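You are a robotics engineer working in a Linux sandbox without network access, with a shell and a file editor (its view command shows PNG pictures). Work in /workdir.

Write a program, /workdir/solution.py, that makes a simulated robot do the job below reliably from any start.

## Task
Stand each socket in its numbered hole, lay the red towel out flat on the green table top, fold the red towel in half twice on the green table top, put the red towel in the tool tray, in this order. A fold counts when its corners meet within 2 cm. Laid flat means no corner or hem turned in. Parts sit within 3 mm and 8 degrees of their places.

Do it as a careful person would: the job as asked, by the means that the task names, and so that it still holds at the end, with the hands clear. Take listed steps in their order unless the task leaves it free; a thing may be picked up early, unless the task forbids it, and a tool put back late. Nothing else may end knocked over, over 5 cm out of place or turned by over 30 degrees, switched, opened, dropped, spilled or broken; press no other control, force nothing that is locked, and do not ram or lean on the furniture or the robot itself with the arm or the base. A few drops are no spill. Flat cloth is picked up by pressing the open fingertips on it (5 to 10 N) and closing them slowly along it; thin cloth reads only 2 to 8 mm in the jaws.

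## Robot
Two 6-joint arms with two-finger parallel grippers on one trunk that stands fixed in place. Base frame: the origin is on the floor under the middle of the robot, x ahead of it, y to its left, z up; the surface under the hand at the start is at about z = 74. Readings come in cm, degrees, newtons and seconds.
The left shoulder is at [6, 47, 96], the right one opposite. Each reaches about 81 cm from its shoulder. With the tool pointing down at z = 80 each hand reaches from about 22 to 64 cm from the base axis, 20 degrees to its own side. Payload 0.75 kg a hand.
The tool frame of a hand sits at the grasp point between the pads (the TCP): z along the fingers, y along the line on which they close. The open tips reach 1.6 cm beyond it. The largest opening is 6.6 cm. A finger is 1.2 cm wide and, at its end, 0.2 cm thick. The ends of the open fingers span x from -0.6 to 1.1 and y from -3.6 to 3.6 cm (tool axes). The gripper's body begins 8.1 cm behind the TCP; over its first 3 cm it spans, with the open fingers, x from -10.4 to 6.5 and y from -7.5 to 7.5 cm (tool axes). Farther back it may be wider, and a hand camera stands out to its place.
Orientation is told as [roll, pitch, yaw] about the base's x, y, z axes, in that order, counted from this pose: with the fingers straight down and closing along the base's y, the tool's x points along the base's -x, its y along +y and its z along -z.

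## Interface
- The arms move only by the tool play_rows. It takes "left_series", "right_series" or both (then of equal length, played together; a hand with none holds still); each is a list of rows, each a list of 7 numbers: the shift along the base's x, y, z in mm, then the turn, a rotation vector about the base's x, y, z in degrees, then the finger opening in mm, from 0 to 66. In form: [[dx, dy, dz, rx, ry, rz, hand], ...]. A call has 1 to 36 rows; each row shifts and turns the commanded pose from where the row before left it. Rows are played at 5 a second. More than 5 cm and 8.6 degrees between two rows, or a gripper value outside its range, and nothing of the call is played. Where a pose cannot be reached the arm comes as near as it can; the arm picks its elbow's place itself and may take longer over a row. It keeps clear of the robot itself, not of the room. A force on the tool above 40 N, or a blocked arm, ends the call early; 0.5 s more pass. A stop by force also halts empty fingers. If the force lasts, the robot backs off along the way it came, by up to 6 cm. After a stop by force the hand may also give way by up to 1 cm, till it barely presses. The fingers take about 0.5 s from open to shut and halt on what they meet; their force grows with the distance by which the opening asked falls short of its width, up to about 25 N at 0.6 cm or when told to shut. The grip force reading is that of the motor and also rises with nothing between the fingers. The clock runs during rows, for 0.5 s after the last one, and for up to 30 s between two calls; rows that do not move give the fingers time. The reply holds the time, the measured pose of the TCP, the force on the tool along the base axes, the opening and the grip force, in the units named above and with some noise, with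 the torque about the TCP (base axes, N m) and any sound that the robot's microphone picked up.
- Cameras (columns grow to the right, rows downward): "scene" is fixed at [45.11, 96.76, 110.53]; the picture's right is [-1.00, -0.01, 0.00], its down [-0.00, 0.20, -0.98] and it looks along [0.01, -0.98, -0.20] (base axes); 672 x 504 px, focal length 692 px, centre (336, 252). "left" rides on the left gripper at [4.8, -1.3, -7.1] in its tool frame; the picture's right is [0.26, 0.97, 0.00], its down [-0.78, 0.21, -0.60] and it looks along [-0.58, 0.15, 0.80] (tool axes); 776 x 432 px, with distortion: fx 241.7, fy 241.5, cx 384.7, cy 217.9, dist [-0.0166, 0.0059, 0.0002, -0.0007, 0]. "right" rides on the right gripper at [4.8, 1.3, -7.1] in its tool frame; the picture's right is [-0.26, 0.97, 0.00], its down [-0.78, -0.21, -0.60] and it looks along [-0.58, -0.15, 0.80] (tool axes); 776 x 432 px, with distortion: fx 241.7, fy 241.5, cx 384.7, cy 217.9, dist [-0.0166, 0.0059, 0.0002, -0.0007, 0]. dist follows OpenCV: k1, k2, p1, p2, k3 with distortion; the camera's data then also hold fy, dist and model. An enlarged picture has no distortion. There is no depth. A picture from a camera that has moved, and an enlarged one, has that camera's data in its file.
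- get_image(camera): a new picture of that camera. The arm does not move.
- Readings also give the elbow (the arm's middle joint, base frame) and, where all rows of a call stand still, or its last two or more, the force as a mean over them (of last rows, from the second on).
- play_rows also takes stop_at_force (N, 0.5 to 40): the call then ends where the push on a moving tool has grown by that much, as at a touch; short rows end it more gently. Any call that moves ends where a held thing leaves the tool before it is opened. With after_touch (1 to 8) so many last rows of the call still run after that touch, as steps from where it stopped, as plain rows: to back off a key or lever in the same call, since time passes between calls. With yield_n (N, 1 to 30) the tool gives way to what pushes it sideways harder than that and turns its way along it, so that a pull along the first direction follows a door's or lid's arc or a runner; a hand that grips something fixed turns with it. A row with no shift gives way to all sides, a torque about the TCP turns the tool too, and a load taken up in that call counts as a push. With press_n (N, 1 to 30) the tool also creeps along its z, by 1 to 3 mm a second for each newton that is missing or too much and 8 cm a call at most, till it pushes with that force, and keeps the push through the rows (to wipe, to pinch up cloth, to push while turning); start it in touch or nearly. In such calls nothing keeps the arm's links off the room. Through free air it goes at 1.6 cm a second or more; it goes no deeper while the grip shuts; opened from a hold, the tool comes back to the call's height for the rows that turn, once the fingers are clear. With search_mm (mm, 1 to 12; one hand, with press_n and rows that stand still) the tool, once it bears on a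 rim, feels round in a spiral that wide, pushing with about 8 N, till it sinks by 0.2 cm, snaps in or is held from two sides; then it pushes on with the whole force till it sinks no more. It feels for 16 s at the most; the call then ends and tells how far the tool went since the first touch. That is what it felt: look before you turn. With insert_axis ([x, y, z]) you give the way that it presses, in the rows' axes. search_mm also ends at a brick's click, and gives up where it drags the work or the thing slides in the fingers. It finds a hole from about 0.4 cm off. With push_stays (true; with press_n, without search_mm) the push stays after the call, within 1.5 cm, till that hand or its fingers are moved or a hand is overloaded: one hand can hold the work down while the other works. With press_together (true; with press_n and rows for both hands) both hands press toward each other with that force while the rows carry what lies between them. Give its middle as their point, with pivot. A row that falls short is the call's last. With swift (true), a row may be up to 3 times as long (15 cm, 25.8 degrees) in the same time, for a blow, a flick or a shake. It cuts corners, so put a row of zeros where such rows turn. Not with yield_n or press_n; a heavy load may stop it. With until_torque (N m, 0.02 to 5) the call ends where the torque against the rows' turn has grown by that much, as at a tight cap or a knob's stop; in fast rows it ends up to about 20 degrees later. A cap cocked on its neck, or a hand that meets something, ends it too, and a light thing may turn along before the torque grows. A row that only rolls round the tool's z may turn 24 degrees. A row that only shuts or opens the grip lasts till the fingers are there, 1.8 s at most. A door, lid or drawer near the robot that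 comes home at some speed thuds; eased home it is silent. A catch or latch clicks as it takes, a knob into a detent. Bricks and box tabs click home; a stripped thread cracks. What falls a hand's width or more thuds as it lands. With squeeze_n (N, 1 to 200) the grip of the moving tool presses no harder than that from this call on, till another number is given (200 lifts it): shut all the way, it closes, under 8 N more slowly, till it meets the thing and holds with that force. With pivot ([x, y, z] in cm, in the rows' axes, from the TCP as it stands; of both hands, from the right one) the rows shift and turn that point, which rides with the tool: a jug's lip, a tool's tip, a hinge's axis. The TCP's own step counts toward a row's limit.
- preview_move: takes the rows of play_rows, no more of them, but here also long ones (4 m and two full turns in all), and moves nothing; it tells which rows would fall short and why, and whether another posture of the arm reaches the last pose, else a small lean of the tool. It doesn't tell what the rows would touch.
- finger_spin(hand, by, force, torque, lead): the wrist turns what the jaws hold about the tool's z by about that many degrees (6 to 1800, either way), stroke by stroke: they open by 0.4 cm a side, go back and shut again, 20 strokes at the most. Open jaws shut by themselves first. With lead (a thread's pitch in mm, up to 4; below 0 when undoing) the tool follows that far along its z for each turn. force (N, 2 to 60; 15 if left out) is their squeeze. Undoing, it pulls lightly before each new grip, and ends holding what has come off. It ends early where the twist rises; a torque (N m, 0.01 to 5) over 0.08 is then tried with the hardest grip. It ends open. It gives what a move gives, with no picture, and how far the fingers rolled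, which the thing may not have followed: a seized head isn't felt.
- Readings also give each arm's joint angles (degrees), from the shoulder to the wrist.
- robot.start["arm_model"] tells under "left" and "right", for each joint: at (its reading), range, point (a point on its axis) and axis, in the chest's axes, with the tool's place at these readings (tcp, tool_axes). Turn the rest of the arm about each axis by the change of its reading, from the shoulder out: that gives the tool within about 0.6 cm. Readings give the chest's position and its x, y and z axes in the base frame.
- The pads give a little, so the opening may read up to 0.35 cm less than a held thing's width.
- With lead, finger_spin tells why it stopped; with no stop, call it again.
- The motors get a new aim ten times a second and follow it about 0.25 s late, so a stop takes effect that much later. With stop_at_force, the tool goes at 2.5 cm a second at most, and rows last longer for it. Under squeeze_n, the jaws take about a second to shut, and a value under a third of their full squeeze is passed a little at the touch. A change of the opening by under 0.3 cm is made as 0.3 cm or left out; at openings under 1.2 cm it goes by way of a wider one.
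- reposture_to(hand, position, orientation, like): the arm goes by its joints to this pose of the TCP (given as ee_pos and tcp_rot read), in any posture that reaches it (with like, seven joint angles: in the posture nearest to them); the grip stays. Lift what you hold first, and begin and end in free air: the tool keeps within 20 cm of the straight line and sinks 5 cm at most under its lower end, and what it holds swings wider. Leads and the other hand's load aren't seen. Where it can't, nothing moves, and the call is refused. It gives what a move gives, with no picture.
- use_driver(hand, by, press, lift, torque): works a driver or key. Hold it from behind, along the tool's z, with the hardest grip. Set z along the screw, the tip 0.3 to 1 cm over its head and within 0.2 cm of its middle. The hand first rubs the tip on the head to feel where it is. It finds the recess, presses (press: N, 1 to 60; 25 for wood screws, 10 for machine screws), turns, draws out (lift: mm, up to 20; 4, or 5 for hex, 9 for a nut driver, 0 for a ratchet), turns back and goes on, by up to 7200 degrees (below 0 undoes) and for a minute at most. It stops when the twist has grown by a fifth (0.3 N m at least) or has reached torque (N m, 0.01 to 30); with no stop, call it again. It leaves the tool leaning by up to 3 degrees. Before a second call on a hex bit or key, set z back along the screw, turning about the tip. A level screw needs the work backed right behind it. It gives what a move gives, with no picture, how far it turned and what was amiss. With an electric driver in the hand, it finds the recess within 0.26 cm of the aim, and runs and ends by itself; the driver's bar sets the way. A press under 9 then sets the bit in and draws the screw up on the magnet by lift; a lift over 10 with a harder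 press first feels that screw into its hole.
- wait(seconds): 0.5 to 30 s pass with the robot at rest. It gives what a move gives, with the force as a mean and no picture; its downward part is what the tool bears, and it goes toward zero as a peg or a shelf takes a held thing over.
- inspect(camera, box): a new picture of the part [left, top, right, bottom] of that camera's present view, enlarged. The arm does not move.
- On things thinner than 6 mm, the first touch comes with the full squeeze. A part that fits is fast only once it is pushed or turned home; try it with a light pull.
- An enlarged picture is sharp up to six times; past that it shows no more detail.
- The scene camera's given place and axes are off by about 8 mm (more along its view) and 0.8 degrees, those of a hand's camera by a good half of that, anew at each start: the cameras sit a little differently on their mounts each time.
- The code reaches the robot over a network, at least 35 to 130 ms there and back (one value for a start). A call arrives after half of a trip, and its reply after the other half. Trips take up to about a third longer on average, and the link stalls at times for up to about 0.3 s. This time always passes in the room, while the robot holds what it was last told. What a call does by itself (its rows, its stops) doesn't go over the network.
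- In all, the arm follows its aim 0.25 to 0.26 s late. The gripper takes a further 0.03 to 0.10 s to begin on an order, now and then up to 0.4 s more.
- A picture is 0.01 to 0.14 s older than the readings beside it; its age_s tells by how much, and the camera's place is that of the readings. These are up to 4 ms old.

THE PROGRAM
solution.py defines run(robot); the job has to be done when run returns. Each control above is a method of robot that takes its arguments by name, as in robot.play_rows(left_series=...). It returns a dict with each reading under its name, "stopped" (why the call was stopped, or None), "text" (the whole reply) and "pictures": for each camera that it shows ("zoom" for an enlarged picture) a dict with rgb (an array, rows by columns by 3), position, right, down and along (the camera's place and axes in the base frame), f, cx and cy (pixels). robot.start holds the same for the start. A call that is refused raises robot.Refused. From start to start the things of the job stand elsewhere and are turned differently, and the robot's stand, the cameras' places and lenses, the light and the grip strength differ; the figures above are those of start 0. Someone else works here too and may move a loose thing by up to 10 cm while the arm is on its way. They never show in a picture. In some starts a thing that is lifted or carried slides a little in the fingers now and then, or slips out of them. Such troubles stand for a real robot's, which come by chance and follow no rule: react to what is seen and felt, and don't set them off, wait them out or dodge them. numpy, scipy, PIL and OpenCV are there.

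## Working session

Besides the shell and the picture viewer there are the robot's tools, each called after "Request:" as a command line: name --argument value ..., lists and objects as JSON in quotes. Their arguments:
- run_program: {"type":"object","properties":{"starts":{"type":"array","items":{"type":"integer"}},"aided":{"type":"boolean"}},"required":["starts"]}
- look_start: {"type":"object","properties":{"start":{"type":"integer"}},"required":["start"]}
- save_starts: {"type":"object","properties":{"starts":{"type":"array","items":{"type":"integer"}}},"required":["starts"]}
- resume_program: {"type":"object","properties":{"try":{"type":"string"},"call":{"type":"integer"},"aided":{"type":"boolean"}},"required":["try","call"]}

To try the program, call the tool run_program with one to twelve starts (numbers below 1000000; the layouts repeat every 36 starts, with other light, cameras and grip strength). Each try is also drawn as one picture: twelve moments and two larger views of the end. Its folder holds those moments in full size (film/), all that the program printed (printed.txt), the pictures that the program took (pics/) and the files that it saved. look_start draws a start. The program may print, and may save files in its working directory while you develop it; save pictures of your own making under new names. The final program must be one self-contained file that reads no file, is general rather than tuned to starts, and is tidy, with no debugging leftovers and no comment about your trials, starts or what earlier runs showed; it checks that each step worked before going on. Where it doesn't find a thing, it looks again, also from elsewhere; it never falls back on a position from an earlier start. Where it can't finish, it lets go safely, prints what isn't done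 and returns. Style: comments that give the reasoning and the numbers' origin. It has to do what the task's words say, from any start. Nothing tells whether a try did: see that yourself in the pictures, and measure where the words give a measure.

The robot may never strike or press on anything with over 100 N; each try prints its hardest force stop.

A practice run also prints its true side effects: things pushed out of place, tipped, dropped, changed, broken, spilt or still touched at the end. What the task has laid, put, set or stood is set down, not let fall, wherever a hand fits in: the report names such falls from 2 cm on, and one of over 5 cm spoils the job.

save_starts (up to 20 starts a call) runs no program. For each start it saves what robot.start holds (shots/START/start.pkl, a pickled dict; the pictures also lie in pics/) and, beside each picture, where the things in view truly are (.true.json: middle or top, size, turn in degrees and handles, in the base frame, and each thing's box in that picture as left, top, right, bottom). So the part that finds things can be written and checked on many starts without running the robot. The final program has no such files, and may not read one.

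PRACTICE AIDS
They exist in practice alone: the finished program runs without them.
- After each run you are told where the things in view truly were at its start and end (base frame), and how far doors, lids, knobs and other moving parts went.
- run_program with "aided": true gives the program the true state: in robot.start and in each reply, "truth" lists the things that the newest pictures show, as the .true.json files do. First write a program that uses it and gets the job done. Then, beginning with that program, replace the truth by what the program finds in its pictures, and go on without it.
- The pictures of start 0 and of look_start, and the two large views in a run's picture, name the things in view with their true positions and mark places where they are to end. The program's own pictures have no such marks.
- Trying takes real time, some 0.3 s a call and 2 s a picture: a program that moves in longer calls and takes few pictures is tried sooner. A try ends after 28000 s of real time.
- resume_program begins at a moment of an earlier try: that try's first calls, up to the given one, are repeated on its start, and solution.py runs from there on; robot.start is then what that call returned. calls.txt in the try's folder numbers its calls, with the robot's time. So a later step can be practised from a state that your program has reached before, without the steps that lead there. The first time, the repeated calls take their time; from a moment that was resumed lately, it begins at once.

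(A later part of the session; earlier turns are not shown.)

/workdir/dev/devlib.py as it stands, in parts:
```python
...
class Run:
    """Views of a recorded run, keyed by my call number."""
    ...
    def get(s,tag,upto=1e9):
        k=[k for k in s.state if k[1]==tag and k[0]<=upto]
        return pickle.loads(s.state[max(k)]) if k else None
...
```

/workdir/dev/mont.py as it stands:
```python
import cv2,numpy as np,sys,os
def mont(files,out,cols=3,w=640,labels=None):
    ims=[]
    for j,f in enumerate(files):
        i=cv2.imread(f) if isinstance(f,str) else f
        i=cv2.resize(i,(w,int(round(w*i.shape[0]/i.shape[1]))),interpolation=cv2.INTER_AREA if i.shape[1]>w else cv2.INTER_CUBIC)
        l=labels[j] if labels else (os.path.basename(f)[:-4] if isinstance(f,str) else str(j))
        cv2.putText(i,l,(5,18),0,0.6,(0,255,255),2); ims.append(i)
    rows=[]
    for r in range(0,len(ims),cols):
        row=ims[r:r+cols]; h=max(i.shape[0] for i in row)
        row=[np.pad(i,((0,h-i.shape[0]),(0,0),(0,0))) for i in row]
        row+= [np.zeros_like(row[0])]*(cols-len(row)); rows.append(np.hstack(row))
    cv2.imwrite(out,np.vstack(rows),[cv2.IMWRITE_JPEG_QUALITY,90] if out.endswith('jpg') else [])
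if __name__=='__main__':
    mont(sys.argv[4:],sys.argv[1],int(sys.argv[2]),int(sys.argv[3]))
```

```bash
cd /workdir/dev; cat > t_grip.py <<'E'
from devlib import *
import sys
np.set_printoptions(precision=1,suppress=True,linewidth=250)
rows=[]
for d in sorted(glob.glob('/workdir/runs/'+sys.argv[1]+'*')):
    st=pickle.load(open(d+'/state.pkl','rb'))
    for (c,tag),v in sorted(st.items()):
        if tag.startswith('grip'):
            g=pickle.loads(v); g['run']=os.path.basename(d)[9:]; rows.append(g)
for g in rows:
    t=g['true']
    s='%3s c%3d %s t%s b%.1f x%.1f f%.1f %s%s tl%2d sh%.2f/%.2f off%s shut%.2f lift%.2f m%4.1f'%(g['run'],g['call'],g['arm'][0],t,g['b'],g['extra'],g['f'],'D' if g['diag'] else ' ','R' if g.get('rough') else ' ',g['tilt'],g['short'],g['depth'],g['off'],g['shut'],g['lifted'],g['motor'])
    if 'held' in g: s+=' held%d end%.2f w%.0f'%(g['held'],g['end'],g['width'])
    if t is not None: s+=' z%.1f/%.1f'%(g['away'][t][2],g['after'][t][2])
    s+=' open%s'%g['open']
    print(s)
E
python3 t_grip.py 013
```

```text
  0 c 47 l t3 b1.8 x1.9 f4.0    tl 0 sh0.67/0.69 off[ 0.3 -0.3  0.2] shut0.57 lift0.00 m19.1 z74.1/74.1 open0.37
  0 c 47 r t0 b3.0 x1.5 f4.0  R tl 5 sh1.03/0.76 off[0.3 0.4 0.5] shut0.38 lift0.38 m 8.9 z74.8/74.8 open0.37
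  0 c 65 l t3 b2.4 x0.6 f4.0    tl 5 sh0.72/0.74 off[ 0.  -0.2  0.3] shut0.00 lift0.00 m19.2 z74.5/74.5 open0.39
  0 c 65 r t2 b1.8 x0.6 f6.0    tl35 sh1.54/1.48 off[0.6 0.4 0.7] shut0.00 lift0.00 m19.3 z74.1/74.1 open0.39
  0 c 83 l t3 b3.0 x1.5 f4.0  R tl 5 sh0.79/0.76 off[ 0.2 -0.2  0.3] shut0.24 lift0.24 m25.1 z74.1/74.1 open0.42
  0 c 83 r t2 b1.8 x1.9 f4.0    tl30 sh1.04/1.00 off[0.3 0.3 0.7] shut0.16 lift0.00 m19.5 z74.1/74.1 open0.42
  0 c101 l t3 b2.4 x1.9 f2.5    tl 0 sh0.38/0.42 off[0.2 0.  0.2] shut0.70 lift0.19 m 2.8 held1 end0.19 w42 z74.1/74.1 open0.58
  0 c101 r tNone b3.0 x1.5 f4.0 DR tl 0 sh0.82/0.70 off[0.3 0.3 0.3] shut0.38 lift0.24 m24.9 held1 end0.24 w42 open0.58
  0 c134 l t3 b2.4 x0.6 f4.0    tl 0 sh0.30/0.35 off[ 0.1 -0.2  0.2] shut0.24 lift0.24 m24.9 held1 end0.22 w42 z74.1/74.1 open0.66
  0 c134 r tNone b3.0 x1.5 f4.0  R tl 0 sh0.51/0.43 off[0.1 0.2 0.3] shut0.24 lift0.24 m24.9 held1 end0.24 w42 open0.66
  0 c160 l t3 b3.0 x1.9 f2.5    tl 0 sh0.16/0.19 off[ 0.1 -0.1  0.2] shut0.24 lift0.24 m25.2 held1 end0.24 w43 z74.1/74.1 open0.73
  0 c160 r t1 b2.4 x0.6 f6.0 D  tl 0 sh0.60/0.62 off[0.3 0.3 0.2] shut0.43 lift0.19 m24.6 held1 end0.16 w43 z74.1/74.1 open0.73
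  0 c185 l t2 b1.8 x1.9 f6.0    tl20 sh1.34/1.25 off[ 0.4 -0.5  0.6] shut0.00 lift0.00 m19.8 z74.1/74.1 open0.77
  0 c185 r t1 b3.0 x1.5 f4.0  R tl 0 sh0.45/0.45 off[0.3 0.4 0.2] shut0.59 lift0.19 m24.8 z74.3/74.3 open0.77
 16 c 47 l tNone b3.0 x1.5 f4.0 DR tl 0 sh0.54/0.61 off[ 0.4 -0.3  0.1] shut0.30 lift0.28 m 3.5 held1 end0.32 w43 open0.54
 16 c 47 r t1 b1.8 x0.6 f6.0    tl 0 sh0.97/0.90 off[0.4 0.4 0.3] shut0.16 lift0.16 m23.6 held1 end0.16 w43 z74.1/74.1 open0.54
 16 c 82 l t3 b3.0 x1.5 f4.0  R tl 0 sh0.20/0.24 off[ 0.1 -0.1  0.2] shut0.50 lift0.24 m23.7 held1 end0.22 w30 z74.1/74.1 open0.41
 16 c 82 r t0 b2.4 x0.6 f2.5    tl 5 sh0.51/0.46 off[0.  0.1 0.3] shut0.52 lift0.18 m23.7 held1 end0.18 w30 z75.7/75.7 open0.41
 16 c107 l t3 b3.0 x0.6 f4.0    tl 0 sh0.26/0.30 off[ 0.1 -0.2  0.2] shut0.24 lift0.22 m24.0 held1 end0.20 w33 z74.1/74.1 open0.39
 16 c107 r t0 b2.4 x0.6 f2.5 D  tl 0 sh0.31/0.24 off[0.1 0.1 0.3] shut0.26 lift0.24 m 3.8 held1 end0.22 w33 z77.1/77.1 open0.39
 16 c133 l t3 b3.0 x1.9 f6.0    tl 0 sh0.40/0.41 off[ 0.3 -0.2  0.2] shut0.36 lift0.22 m24.1 held0 end0.22 w35 z76.3/76.3 open0.25
 16 c133 r t0 b1.8 x0.6 f4.0 D  tl 0 sh0.45/0.39 off[0.3 0.4 0.3] shut0.22 lift0.18 m 3.1 held0 end0.04 w35 z74.4/74.4 open0.25
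 16 c177 l t3 b2.4 x0.6 f2.5    tl 0 sh0.15/0.30 off[ 0.  -0.1  0. ] shut0.18 lift0.18 m23.7 z74.4/74.4 open0.26
 16 c177 r t1 b1.8 x1.9 f2.5    tl 0 sh0.47/0.45 off[0.2 0.2 0.2] shut0.10 lift0.08 m23.8 z74.1/74.1 open0.26
 16 c195 l t3 b2.4 x1.9 f6.0    tl 0 sh0.61/0.75 off[ 0.2 -0.3  0.1] shut0.44 lift0.16 m24.4 held1 end0.16 w43 z75.6/75.6 open0.53
 16 c195 r t1 b3.0 x1.5 f4.0  R tl 0 sh0.69/0.71 off[0.3 0.2 0.2] shut0.60 lift0.28 m24.0 held1 end0.28 w43 z74.1/74.1 open0.53
 17 c 47 l t3 b1.8 x1.9 f2.5 D  tl 0 sh0.38/0.40 off[ 0.1 -0.1  0.2] shut0.18 lift0.18 m21.5 z74.1/74.1 open0.45
 17 c 47 r t2 b3.0 x0.6 f6.0    tl35 sh1.60/1.50 off[0.5 0.4 0.8] shut0.00 lift0.00 m16.8 z74.1/74.1 open0.45
 17 c 65 l t3 b3.0 x1.5 f4.0 DR tl 0 sh0.58/0.64 off[ 0.2 -0.2  0.1] shut0.20 lift0.20 m21.9 z74.1/74.1 open0.48
 17 c 65 r t2 b1.8 x1.9 f6.0    tl30 sh1.61/1.49 off[0.5 0.5 0.7] shut0.00 lift0.00 m17.1 z74.1/74.1 open0.48
 17 c 83 l t3 b3.0 x1.5 f4.0 DR tl 0 sh0.58/0.64 off[ 0.3 -0.2  0.1] shut0.18 lift0.18 m22.0 z74.1/74.1 open0.5
 17 c 83 r t2 b3.0 x1.9 f2.5    tl35 sh0.70/0.63 off[0.2 0.2 0.7] shut0.00 lift0.00 m15.1 z74.1/74.1 open0.5
 17 c101 l t3 b3.0 x1.5 f4.0  R tl 0 sh0.52/0.60 off[ 0.3 -0.2  0.1] shut0.50 lift0.24 m22.1 held1 end0.22 w38 z74.1/74.1 open0.63
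 17 c101 r t1 b3.0 x1.9 f4.0    tl 0 sh0.64/0.62 off[0.3 0.3 0.2] shut0.94 lift0.28 m 7.7 held1 end0.28 w38 z74.5/74.5 open0.63
 17 c130 l t2 b3.0 x1.9 f2.5    tl 0 sh0.43/0.46 off[-0.1  0.   0.2] shut0.18 lift0.18 m21.5 held1 end0.16 w31 z74.1/74.1 open0.97
 17 c130 r t1 b3.0 x1.9 f4.0    tl 0 sh0.35/0.34 off[0.2 0.3 0.2] shut0.42 lift0.22 m21.6 held1 end0.22 w31 z76.0/76.0 open0.97
 17 c154 l t3 b2.4 x1.9 f2.5 D  tl 5 sh0.44/0.47 off[ 0.2 -0.   0.2] shut0.20 lift0.20 m22.2 z75.3/75.3 open0.97
 17 c154 r t0 b3.0 x1.9 f2.5    tl 0 sh0.46/0.43 off[0.2 0.3 0.2] shut0.00 lift0.00 m17.0 z74.1/74.1 open0.97
 17 c172 l t3 b3.0 x1.5 f4.0  R tl10 sh0.73/0.76 off[ 0.3 -0.2  0.3] shut0.24 lift0.24 m22.7 z74.2/74.2 open0.92
 17 c172 r t0 b1.8 x1.9 f2.5    tl 5 sh0.55/0.47 off[0.2 0.3 0.4] shut0.00 lift0.00 m17.9 z74.3/74.3 open0.92
 22 c 47 l t3 b1.8 x0.6 f6.0    tl 0 sh0.94/1.05 off[ 0.1 -0.1  0.1] shut0.49 lift0.00 m25.2 z74.1/74.1 open0.39
 22 c 47 r t2 b3.0 x1.9 f6.0 D  tl 0 sh1.25/1.08 off[0.2 0.2 0.4] shut0.36 lift0.18 m31.5 z75.5/75.5 open0.39
 22 c 65 l t3 b3.0 x0.6 f6.0    tl 0 sh0.98/1.07 off[ 0.5 -0.4  0.1] shut0.26 lift0.26 m 6.3 z74.1/74.1 open0.41
 22 c 65 r t2 b3.0 x0.6 f6.0    tl 5 sh1.40/1.17 off[0.3 0.3 0.5] shut0.00 lift0.00 m25.1 z74.5/74.5 open0.41
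 22 c 83 l t3 b3.0 x1.5 f4.0 DR tl 0 sh0.64/0.73 off[ 0.2 -0.2  0.1] shut0.18 lift0.18 m32.0 z74.1/74.1 open0.43
 22 c 83 r t2 b2.4 x0.6 f2.5    tl 5 sh0.68/0.48 off[0.3 0.3 0.5] shut0.00 lift0.00 m24.6 z74.3/74.3 open0.43
 22 c101 l t3 b3.0 x1.5 f4.0  R tl 5 sh0.64/0.77 off[ 0.1 -0.1  0.1] shut0.57 lift0.18 m31.9 held1 end0.18 w22 z76.1/76.1 open0.85
 22 c101 r t2 b1.8 x0.6 f2.5    tl10 sh0.64/0.51 off[0.3 0.1 0.5] shut0.18 lift0.18 m32.1 held1 end0.18 w22 z74.1/74.1 open0.85
 22 c126 l tNone b3.0 x1.5 f4.0  R tl 0 sh0.61/0.58 off[ 0.2 -0.1  0.2] shut0.44 lift0.23 m31.9 held1 end0.23 w33 open0.65
 22 c126 r t2 b3.0 x1.9 f6.0    tl 0 sh0.69/0.67 off[0.3 0.4 0.2] shut0.39 lift0.21 m31.9 held1 end0.21 w33 z76.0/76.0 open0.65
 22 c151 l t1 b3.0 x1.5 f4.0 DR tl10 sh0.71/0.77 off[ 0.4 -0.3  0.3] shut0.23 lift0.23 m31.1 held1 end0.21 w32 z74.2/74.2 open0.81
 22 c151 r t2 b2.4 x0.6 f4.0 D  tl 0 sh0.39/0.36 off[0.3 0.2 0.2] shut0.18 lift0.18 m32.0 held1 end0.18 w32 z77.5/77.5 open0.81
 22 c176 l t0 b2.4 x0.6 f4.0    tl 0 sh0.49/0.57 off[ 0.1 -0.1  0.1] shut0.00 lift0.00 m24.7 z74.1/74.1 open0.73
 22 c176 r tNone b3.0 x1.5 f4.0  R tl 0 sh0.56/0.40 off[0.3 0.2 0.4] shut0.73 lift0.26 m12.5 open0.73
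 29 c 47 l t3 b1.8 x1.9 f6.0    tl 0 sh0.84/0.93 off[ 0.3 -0.2  0.1] shut0.74 lift0.20 m 8.5 z74.1/74.1 open0.38
 29 c 47 r t0 b3.0 x1.9 f2.5 D  tl 5 sh0.57/0.46 off[0.1 0.4 0.4] shut0.00 lift0.00 m26.1 z74.2/74.2 open0.38
 29 c 65 l t3 b2.4 x1.9 f6.0 D  tl 0 sh0.92/0.99 off[ 0.4 -0.1  0.1] shut0.20 lift0.20 m32.9 held1 end0.20 w31 z74.1/74.1 open0.92
 29 c 65 r t0 b3.0 x1.5 f4.0 DR tl 0 sh0.91/0.72 off[0.3 0.3 0.4] shut0.35 lift0.29 m 4.5 held1 end0.28 w31 z76.5/76.5 open0.92
 29 c 94 l t2 b2.4 x0.6 f6.0    tl 0 sh1.01/1.06 off[ 0.3 -0.1  0.2] shut0.48 lift0.00 m26.0 z74.1/74.1 open0.97
 29 c 94 r t1 b2.4 x1.9 f4.0    tl 0 sh0.65/0.63 off[0.3 0.2 0.2] shut0.00 lift0.00 m25.1 z74.1/74.1 open0.97
 29 c112 l t2 b1.8 x1.9 f4.0    tl10 sh0.73/0.76 off[ 0.1 -0.   0.3] shut0.00 lift0.00 m25.9 z74.1/74.1 open0.98
 29 c112 r t1 b1.8 x1.9 f2.5    tl 0 sh0.46/0.42 off[0.2 0.1 0.2] shut0.14 lift0.10 m 0.1 z74.1/74.1 open0.98
 29 c130 l t2 b2.4 x1.9 f4.0    tl15 sh0.77/0.79 off[ 0.4 -0.2  0.4] shut0.32 lift0.00 m25.4 z74.1/74.1 open0.99
 29 c130 r t1 b1.8 x0.6 f4.0 D  tl 0 sh0.66/0.68 off[0.3 0.  0.2] shut0.17 lift0.18 m32.7 z74.1/74.1 open0.99
 29 c148 l t3 b3.0 x0.6 f4.0 D  tl 0 sh0.27/0.32 off[ 0.1 -0.1  0.2] shut0.34 lift0.20 m33.1 held1 end0.20 w33 z74.1/74.1 open1.0
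 29 c148 r t0 b2.4 x1.9 f4.0    tl 0 sh0.36/0.35 off[0.1 0.2 0.2] shut0.20 lift0.20 m32.5 held1 end0.20 w33 z74.7/74.7 open1.0
 29 c172 l t2 b3.0 x0.6 f6.0 D  tl 0 sh0.92/1.00 off[ 0.2 -0.3  0.1] shut0.36 lift0.20 m33.1 held1 end0.20 w33 z75.3/75.3 open0.99
 29 c172 r t1 b3.0 x1.5 f4.0  R tl10 sh0.82/0.78 off[0.1 0.2 0.4] shut0.22 lift0.22 m32.7 held1 end0.22 w33 z75.6/75.6 open0.99
  3 c 47 l t3 b1.8 x0.6 f4.0    tl 0 sh0.61/0.57 off[ 0.1 -0.1  0.2] shut0.09 lift0.07 m27.3 z74.8/74.8 open0.29
  3 c 47 r t2 b2.4 x1.9 f4.0    tl35 sh0.95/0.97 off[0.3 0.4 0.7] shut0.16 lift0.16 m33.4 z74.1/74.1 open0.29
  3 c 65 l t3 b3.0 x1.9 f6.0 D  tl 0 sh0.83/0.82 off[ 0.3 -0.1  0.2] shut0.32 lift0.23 m32.7 held1 end0.23 w23 z74.6/74.6 open0.72
  3 c 65 r t2 b3.0 x0.6 f4.0    tl30 sh0.93/0.96 off[0.1 0.2 0.6] shut0.37 lift0.28 m 3.6 held1 end0.28 w23 z76.1/76.1 open0.72
  3 c 91 l t2 b1.8 x1.9 f4.0 D  tl25 sh0.76/0.84 off[ 0.3 -0.3  0.5] shut0.18 lift0.16 m32.8 held1 end0.16 w32 z75.2/75.2 open0.9
  3 c 91 r t1 b3.0 x0.6 f6.0    tl20 sh1.31/1.33 off[0.4 0.3 0.5] shut0.28 lift0.28 m 5.5 held1 end0.28 w32 z74.1/74.1 open0.9
  3 c119 l t1 b3.0 x1.5 f4.0  R tl25 sh0.75/0.89 off[ 0.1 -0.2  0.4] shut0.23 lift0.23 m33.0 z74.1/74.1 open0.88
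  3 c119 r t0 b1.8 x0.6 f4.0 D  tl 5 sh0.72/0.76 off[0.2 0.  0.2] shut0.00 lift0.00 m23.4 z74.1/74.1 open0.88
  3 c137 l tNone b3.0 x1.5 f4.0  R tl 0 sh0.32/0.34 off[ 0.3 -0.2  0.2] shut0.69 lift0.16 m33.0 open0.89
  3 c137 r t0 b2.4 x1.9 f2.5    tl15 sh0.44/0.49 off[0.1 0.2 0.4] shut0.07 lift0.02 m 0.0 z74.1/74.1 open0.89
  3 c155 l tNone b3.0 x1.5 f4.0 DR tl 0 sh0.29/0.31 off[ 0.2 -0.3  0.2] shut0.23 lift0.23 m33.2 held1 end0.23 w41 open0.47
  3 c155 r t0 b3.0 x0.6 f4.0    tl25 sh0.80/0.81 off[0.2 0.3 0.5] shut0.21 lift0.21 m33.0 held1 end0.21 w41 z75.3/75.3 open0.47
  3 c181 l t3 b3.0 x1.5 f4.0  R tl 0 sh0.63/0.66 off[ 0.1 -0.1  0.2] shut0.48 lift0.21 m33.1 held1 end0.21 w32 z75.0/75.0 open0.96
  3 c181 r t0 b1.8 x1.9 f4.0    tl 0 sh0.30/0.32 off[0.2 0.3 0.2] shut0.53 lift0.18 m33.4 held1 end0.16 w32 z74.1/74.1 open0.96
  4 c 47 l t3 b3.0 x0.6 f4.0 D  tl 0 sh0.61/0.58 off[ 0.1 -0.   0.2] shut0.38 lift0.19 m33.1 held1 end0.19 w43 z74.1/74.1 open0.6
  4 c 47 r t1 b2.4 x1.9 f2.5    tl 0 sh0.35/0.28 off[0.2 0.1 0.3] shut0.17 lift0.14 m33.4 held1 end0.14 w43 z74.4/74.4 open0.6
  4 c 74 l t2 b2.4 x0.6 f2.5 D  tl 0 sh0.58/0.44 off[ 0.3 -0.3  0.3] shut0.17 lift0.17 m32.6 z74.7/74.7 open0.62
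  4 c 74 r t1 b1.8 x1.9 f4.0    tl 0 sh0.44/0.31 off[0.2 0.3 0.3] shut0.00 lift0.00 m24.2 z74.3/74.3 open0.62
  4 c 92 l t2 b3.0 x1.9 f2.5 D  tl 5 sh0.58/0.47 off[ 0.1 -0.2  0.4] shut0.17 lift0.17 m32.8 z75.0/75.0 open0.64
  4 c 92 r t1 b1.8 x1.9 f4.0    tl 0 sh0.42/0.32 off[ 0.1 -0.   0.3] shut0.00 lift0.00 m17.6 z74.6/74.6 open0.64
  4 c110 l t2 b1.8 x1.9 f4.0 D  tl15 sh0.99/0.82 off[ 0.5 -0.4  0.6] shut0.17 lift0.17 m32.9 held1 end0.17 w35 z74.1/74.1 open0.98
  4 c110 r t1 b2.4 x0.6 f6.0    tl 0 sh0.63/0.51 off[0.3 0.3 0.3] shut0.17 lift0.14 m32.8 held1 end0.14 w35 z75.0/75.0 open0.98
  4 c134 l t3 b2.4 x0.6 f6.0    tl 0 sh1.08/1.00 off[ 0.4 -0.2  0.3] shut0.48 lift0.17 m32.9 held0 end0.14 w35 z76.2/76.2 open0.63
  4 c134 r t0 b1.8 x0.6 f2.5    tl15 sh0.68/0.50 off[0.3 0.3 0.6] shut0.70 lift0.12 m32.8 held0 end0.10 w35 z74.3/74.3 open0.63
  4 c158 l tNone b3.0 x1.5 f4.0  R tl30 sh1.06/0.94 off[ 0.3 -0.1  0.7] shut0.26 lift0.24 m14.6 held1 end0.24 w41 open0.49
  4 c158 r tNone b3.0 x1.5 f4.0 DR tl 0 sh0.83/0.69 off[0.4 0.4 0.3] shut0.46 lift0.24 m32.8 held1 end0.24 w41 open0.49
  4 c184 l t2 b2.4 x0.6 f4.0    tl 0 sh0.39/0.23 off[ 0.2 -0.3  0.4] shut0.00 lift0.00 m25.8 z74.1/74.1 open0.5
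  4 c184 r t1 b3.0 x1.5 f4.0  R tl 0 sh0.91/0.73 off[0.2 0.3 0.4] shut0.26 lift0.26 m 7.2 z74.1/74.1 open0.5
  7 c 47 l t3 b1.8 x0.6 f4.0    tl 0 sh0.66/0.68 off[ 0.4 -0.2  0.2] shut0.00 lift0.00 m25.2 z74.1/74.1 open0.33
  7 c 47 r t2 b3.0 x0.6 f4.0 D  tl25 sh0.94/0.89 off[0.2 0.3 0.6] shut0.00 lift0.00 m25.8 z74.1/74.1 open0.33
  7 c 65 l t3 b2.4 x1.9 f4.0    tl 0 sh0.69/0.74 off[ 0.3 -0.1  0.1] shut0.00 lift0.00 m25.5 z74.1/74.1 open0.34
  7 c 65 r t2 b3.0 x0.6 f4.0    tl25 sh0.93/0.93 off[0.4 0.3 0.6] shut0.40 lift0.27 m 5.3 z74.3/74.3 open0.34
  7 c 83 l t3 b1.8 x0.6 f2.5    tl 5 sh0.39/0.48 off[-0.   0.1  0.2] shut0.00 lift0.00 m25.4 z74.1/74.1 open0.36
  7 c 83 r t2 b3.0 x0.6 f2.5 D  tl25 sh0.49/0.56 off[0.1 0.  0.5] shut0.20 lift0.20 m32.9 z74.1/74.1 open0.36
  7 c101 l t3 b1.8 x0.6 f4.0    tl10 sh0.74/0.79 off[ 0.2 -0.1  0.3] shut0.78 lift0.21 m11.7 held1 end0.21 w24 z75.7/75.7 open0.73
  7 c101 r t2 b3.0 x1.5 f4.0  R tl25 sh0.88/0.92 off[0.2 0.2 0.5] shut0.38 lift0.21 m33.2 held1 end0.21 w24 z74.6/74.6 open0.73
  7 c127 l t2 b3.0 x1.5 f4.0  R tl35 sh1.03/0.87 off[ 0.2 -0.5  0.8] shut0.81 lift0.78 m32.3 held1 end0.73 w32 z75.9/75.9 open0.98
  7 c127 r t1 b2.4 x0.6 f6.0 D  tl20 sh1.33/1.34 off[0.6 0.4 0.5] shut0.30 lift0.27 m 5.2 held1 end0.27 w32 z74.1/74.1 open0.98
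  7 c155 l t3 b3.0 x0.6 f4.0 D  tl 0 sh0.52/0.60 off[ 0.2 -0.1  0.1] shut0.20 lift0.20 m33.2 z74.1/74.1 open0.99
  7 c155 r t0 b1.8 x1.9 f6.0    tl20 sh1.22/1.22 off[0.5 0.3 0.5] shut0.00 lift0.00 m26.2 z74.1/74.1 open0.99
  7 c173 l t3 b3.0 x1.5 f4.0  R tl 0 sh0.58/0.64 off[ 0.3 -0.2  0.1] shut0.38 lift0.20 m32.7 z74.1/74.1 open0.99
  7 c173 r t0 b2.4 x1.9 f2.5    tl25 sh0.55/0.54 off[0.2 0.2 0.6] shut0.00 lift0.00 m25.5 z74.1/74.1 open0.99
```

```bash
cd /workdir/dev; python3 t_out.py 5 013_start29 013_start7
```

```text
(no output)
```

View /workdir/v/a.jpg

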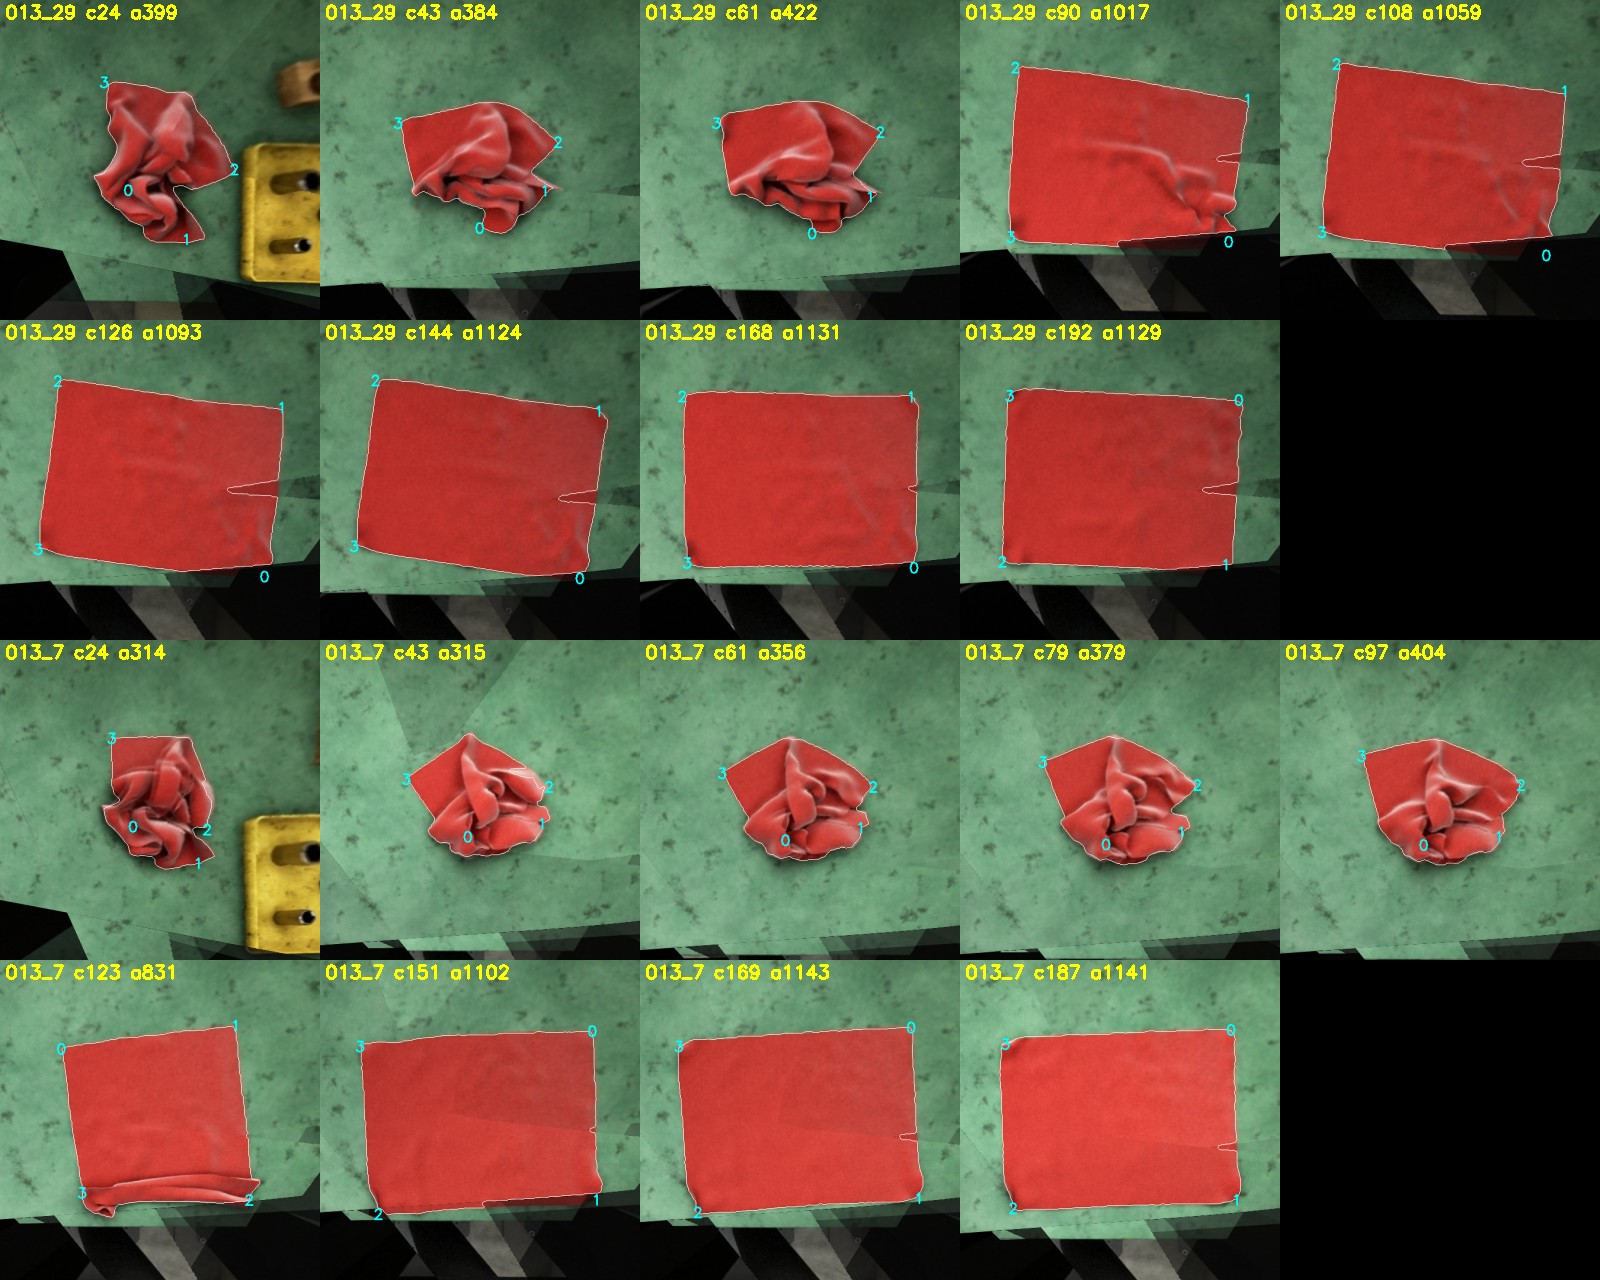

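```bash
cd /workdir/dev; grep -n "" ../runs/013_start29/notes.txt | sed -n '/c168/,$p' | cut -c1-220 | grep -v wider | head -30; cat > /tmp/a.py <<'E'
from devlib import *
from mont import mont
ims=[];lab=[]
for n,lo,hi in (('013_start29',172,192),('013_start22',151,173),('013_start16',107,130),('013_start17',130,150)):
    r=Run(n)
    cs=[c for c in sorted(r.files) if lo<c<=hi]
    for c in cs[:4]:
        im=cv2.imread(r.files[c])
        ims.append(im[60:400,150:630]); lab.append('%s c%d'%(n,c))
mont(ims,'/workdir/v/a.jpg',4,400,lab)
E
PYTHONPATH=. python3 /tmp/a.py
```

```text
77:[c168 t289 w657] OUTLINE area 1131.43 middle [43.21  4.32]
78:[c168 t289 w657] seen 75.50 [[28.2, -14.9, 74.7], [57.0, -14.4, 74.1], [57.1, 24.2, 74.1], [29.0, 23.4, 74.1]] 1.00
79:[c168 t289 w657] tips ([29.4, -14.9], 107, 0) ([39.7, -15.4], 146, None) ([43.6, -15.5], 141, None) ([56.8, -15.0], 115, 1) ([57.5, 23.3], 107, 2) ([29.0, 22.6], 117, 3)
80:[c168 t289 w657] CHOSEN 172.77 2 1
81:[c174 t308 w696] pinch ('left', 0.36, 0.2, 33.1) ('right', 0.22, 0.22, 32.7)
84:[c178 t315 w721] eased 33.17
85:[c178 t315 w721] taut 99.80 [[45.2, -16.6, 74.5], [50.8, -14.8, 97.9], [49.6, 21.3, 98.2], [43.4, 21.8, 74.1]] 0.26
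86:[c179 t318 w729] far 104.10 [[65.8, -16.5, 76.9], [66.6, -14.2, 101.5], [65.6, 21.4, 102.1], [65.8, 21.9, 75.4]] 0.13
87:[c181 t325 w749] down 76.50 [[56.6, -17.2, 74.1], [31.6, -15.3, 74.9], [30.8, 21.0, 75.0], [57.4, 21.5, 75.3]] 0.94
88:[c182 t326 w752] opened 77.10 [[56.6, -17.2, 74.1], [31.8, -14.3, 76.6], [30.2, 22.3, 76.0], [57.3, 21.5, 75.3]] 0.98
89:[c183 t328 w756] left 75.60 [[56.6, -17.2, 74.1], [28.8, -15.0, 75.6], [29.3, 22.7, 75.3], [57.3, 21.5, 75.3]] 0.99
90:[c186 t331 w761] away 75.60 [[56.6, -17.2, 74.1], [28.8, -15.0, 75.6], [29.3, 22.7, 75.3], [57.3, 21.5, 75.3]] 0.99
91:[c192 t337 w769] OUTLINE area 1129.53 middle [43.34  2.84]
92:[c192 t337 w769] seen 75.60 [[56.6, -17.2, 74.1], [28.8, -15.0, 75.6], [29.3, 22.7, 75.3], [57.3, 21.5, 75.3]] 0.99Traceback (most recent call last):
  File "/tmp/a.py", line 1, in <module>
    from devlib import *
  File "/workdir/dev/devlib.py", line 1, in <module>
    import pickle, numpy as np, cv2, json, glob, os
ModuleNotFoundError: No module named 'cv2'
```

View /workdir/v/a.jpg

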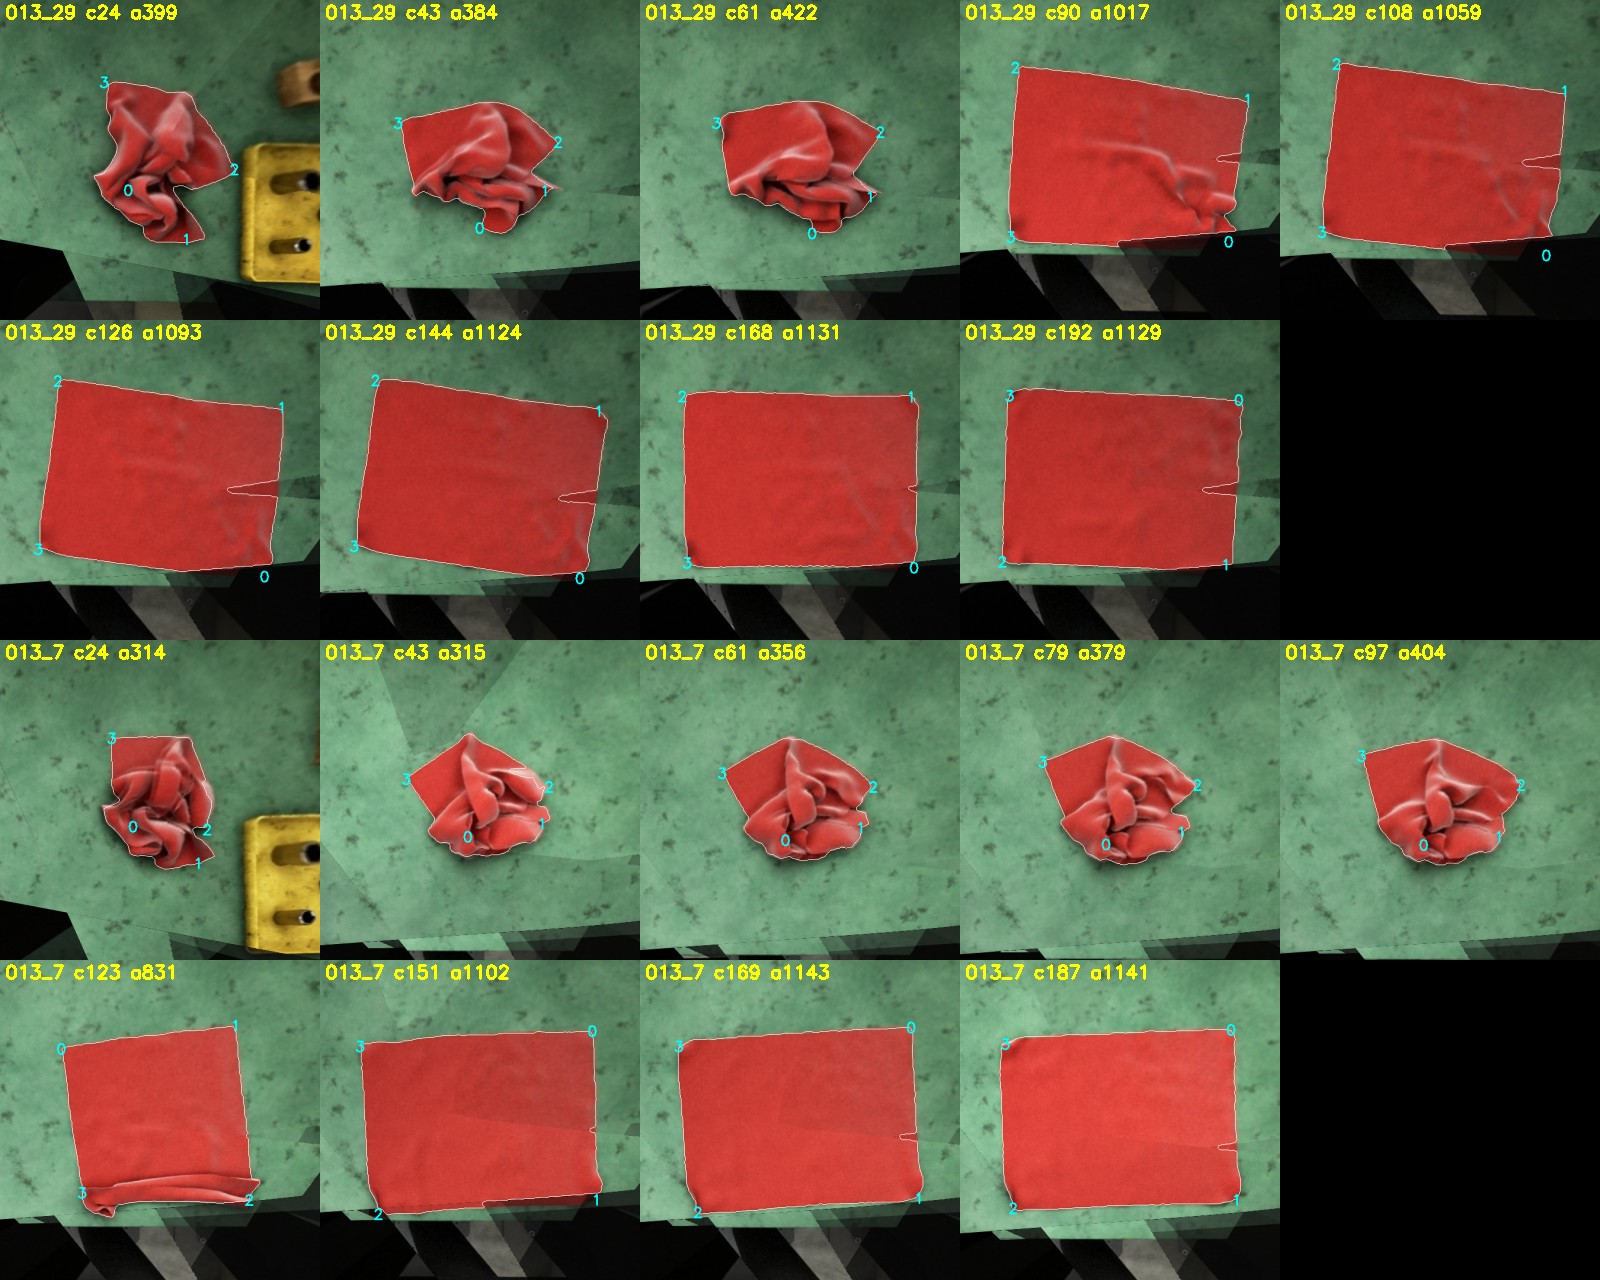

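```bash
cd /workdir/dev; cp /tmp/a.py x1.py; python3 x1.py && echo ok
```

```text
ok
```

View /workdir/v/a.jpg

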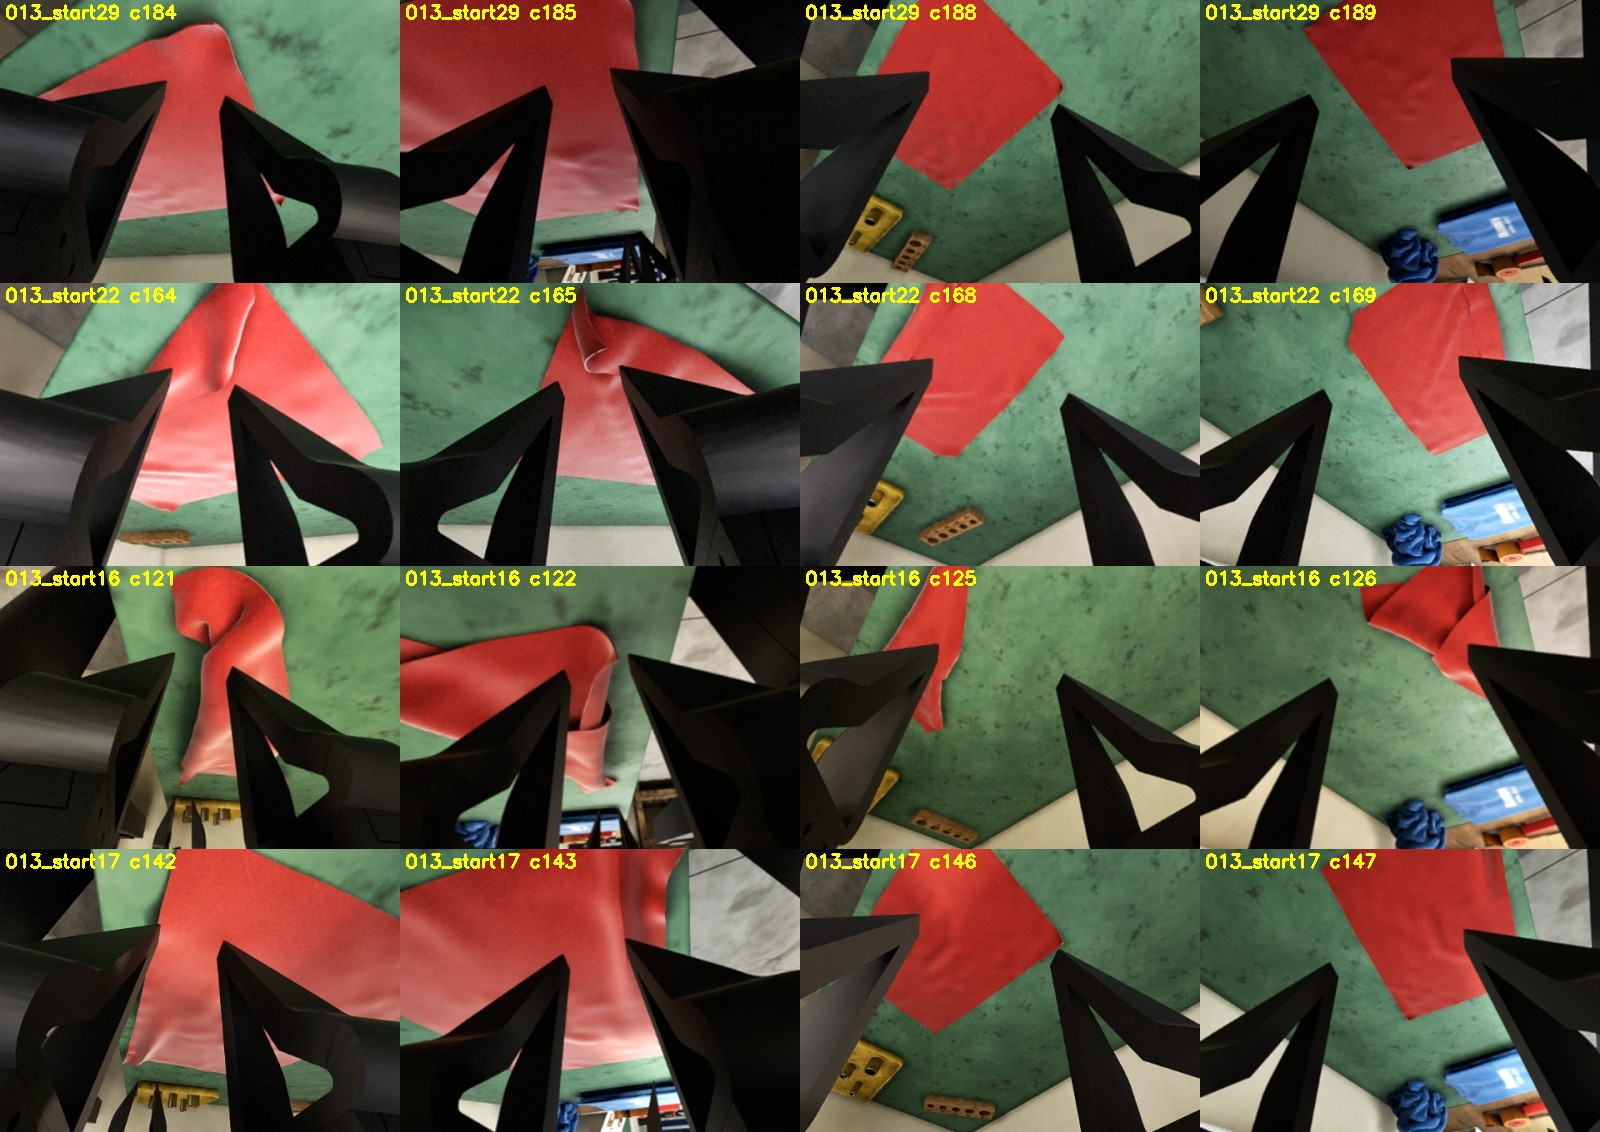

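```bash
cd /workdir/dev; grep -n "pickle.load\|runs/" e*.py | head; ls ../runs | tail -30; sed -n 1,60p p3_sockets.py
```

```text
008_start6
009_start0
009_start12
009_start16
009_start17
009_start29
009_start3
009_start31
009_start4
010_start5
011_start0
011_start16
011_start17
011_start29
011_start3
011_start4
012_start0
012_start16
012_start17
012_start29
012_start3
012_start4
013_start0
013_start16
013_start17
013_start22
013_start29
013_start3
013_start4
013_start7
from p2_vision import *  # dev


# ---------------------------------------------------------------------------- the first look round

def looking(arm, place, tilt=0, roll=0):
    """A pose that leans out from the shoulder by tilt and is rolled about the fingers (degrees).
    The camera looks 36 degrees ahead of the fingers, so at a tilt of -25 it sees almost straight down."""
    place = np.array(place, float)
    return place, hand_axes(arm.radial(place), tilt * DEG) @ about_z(roll * DEG)


def survey(rig):
    """Look over the table with both hands and calibrate them; gives the right hand's views.
    The poses differ in reach, tilt and roll, so that the error of every joint shows."""
    tour = [(((38, 14, 95), -20, 0), ((45, -46, 95), -25, 0)),
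            (((50, 18, 90), 15, 50), ((38, -44, 93), -15, -30)),
            (((42, 22, 88), -15, -50), ((55, -47, 95), -20, 0)),
            (((55, 22, 87), 20, 0), ((66, -44, 90), 20, 25)),
            (((46, 20, 90), 0, 0), ((52, -24, 90), 15, -55)),
            (((34, 30, 96), -10, 0), ((42, -2, 88), 5, 40))]
    calibration = Calibration(rig)
    views = []
    for stops in tour:
        rig.move({arm: [looking(arm, *stop)] for arm, stop in zip(rig.arms, stops)}, rest=2)
        views += [rig.look(arm) for arm in rig.arms]
    for view in views:
        calibration.add(view)
    miss = calibration.solve()
    note('calibration', miss, len(calibration.links), *[a.errors for a in rig.arms])  # dev
    keep('errors', [a.errors for a in rig.arms])  # dev
    rig.wall, rig.front = find_wall(views[1::2]), find_front(views)
    note('wall', rig.wall, rig.front)  # dev
    return views[1::2]


# ---------------------------------------------------------------------------- the sockets

TILTS = np.array([15, 20, 25, 30, 35, 40]) * DEG     # beyond 40 the camera comes down on the sockets
HEADINGS = np.arange(-90, 91, 10) * DEG
# The fingers cross a socket's axis 0.6 below its top and end 0.8 beyond it. That leaves them
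# half a cm over the block when the socket is home.
GRIP_HEIGHT = SOCKET_HEIGHT - 0.6
CARRY_HEIGHT = 81.2         # of a carried socket's foot: the arm may sag by 1.8, and sockets reach to 78.8
EASY_REACH = 66.5           # from the shoulder; with a tilt of 35 degrees this leaves 4 cm in hand
# Where to aim in turn, outward and sideways from a hole's middle. Chamfer and play catch a socket
# within 0.15, and a picture tells distance worse than direction.
HOLE_AIMS = [(0, 0), (-0.13, 0), (0.13, 0), (0, 0.12), (0, -0.12), (-0.26, 0), (0.26, 0), (0, 0)]


def gripping(foot, axes):
    return foot + GRIP_HEIGHT * UP - (TIP - 0.8) * axes[:, 2], axes


def hooking(place, axes, depth=1.2):
    """The pose with the shut fingertips this deep in a hole, through the middle of its mouth."""
    return at_height(place, BLOCK_TOP) + (depth / -axes[2, 2] - TIP) * axes[:, 2], axes


class Sockets:
```

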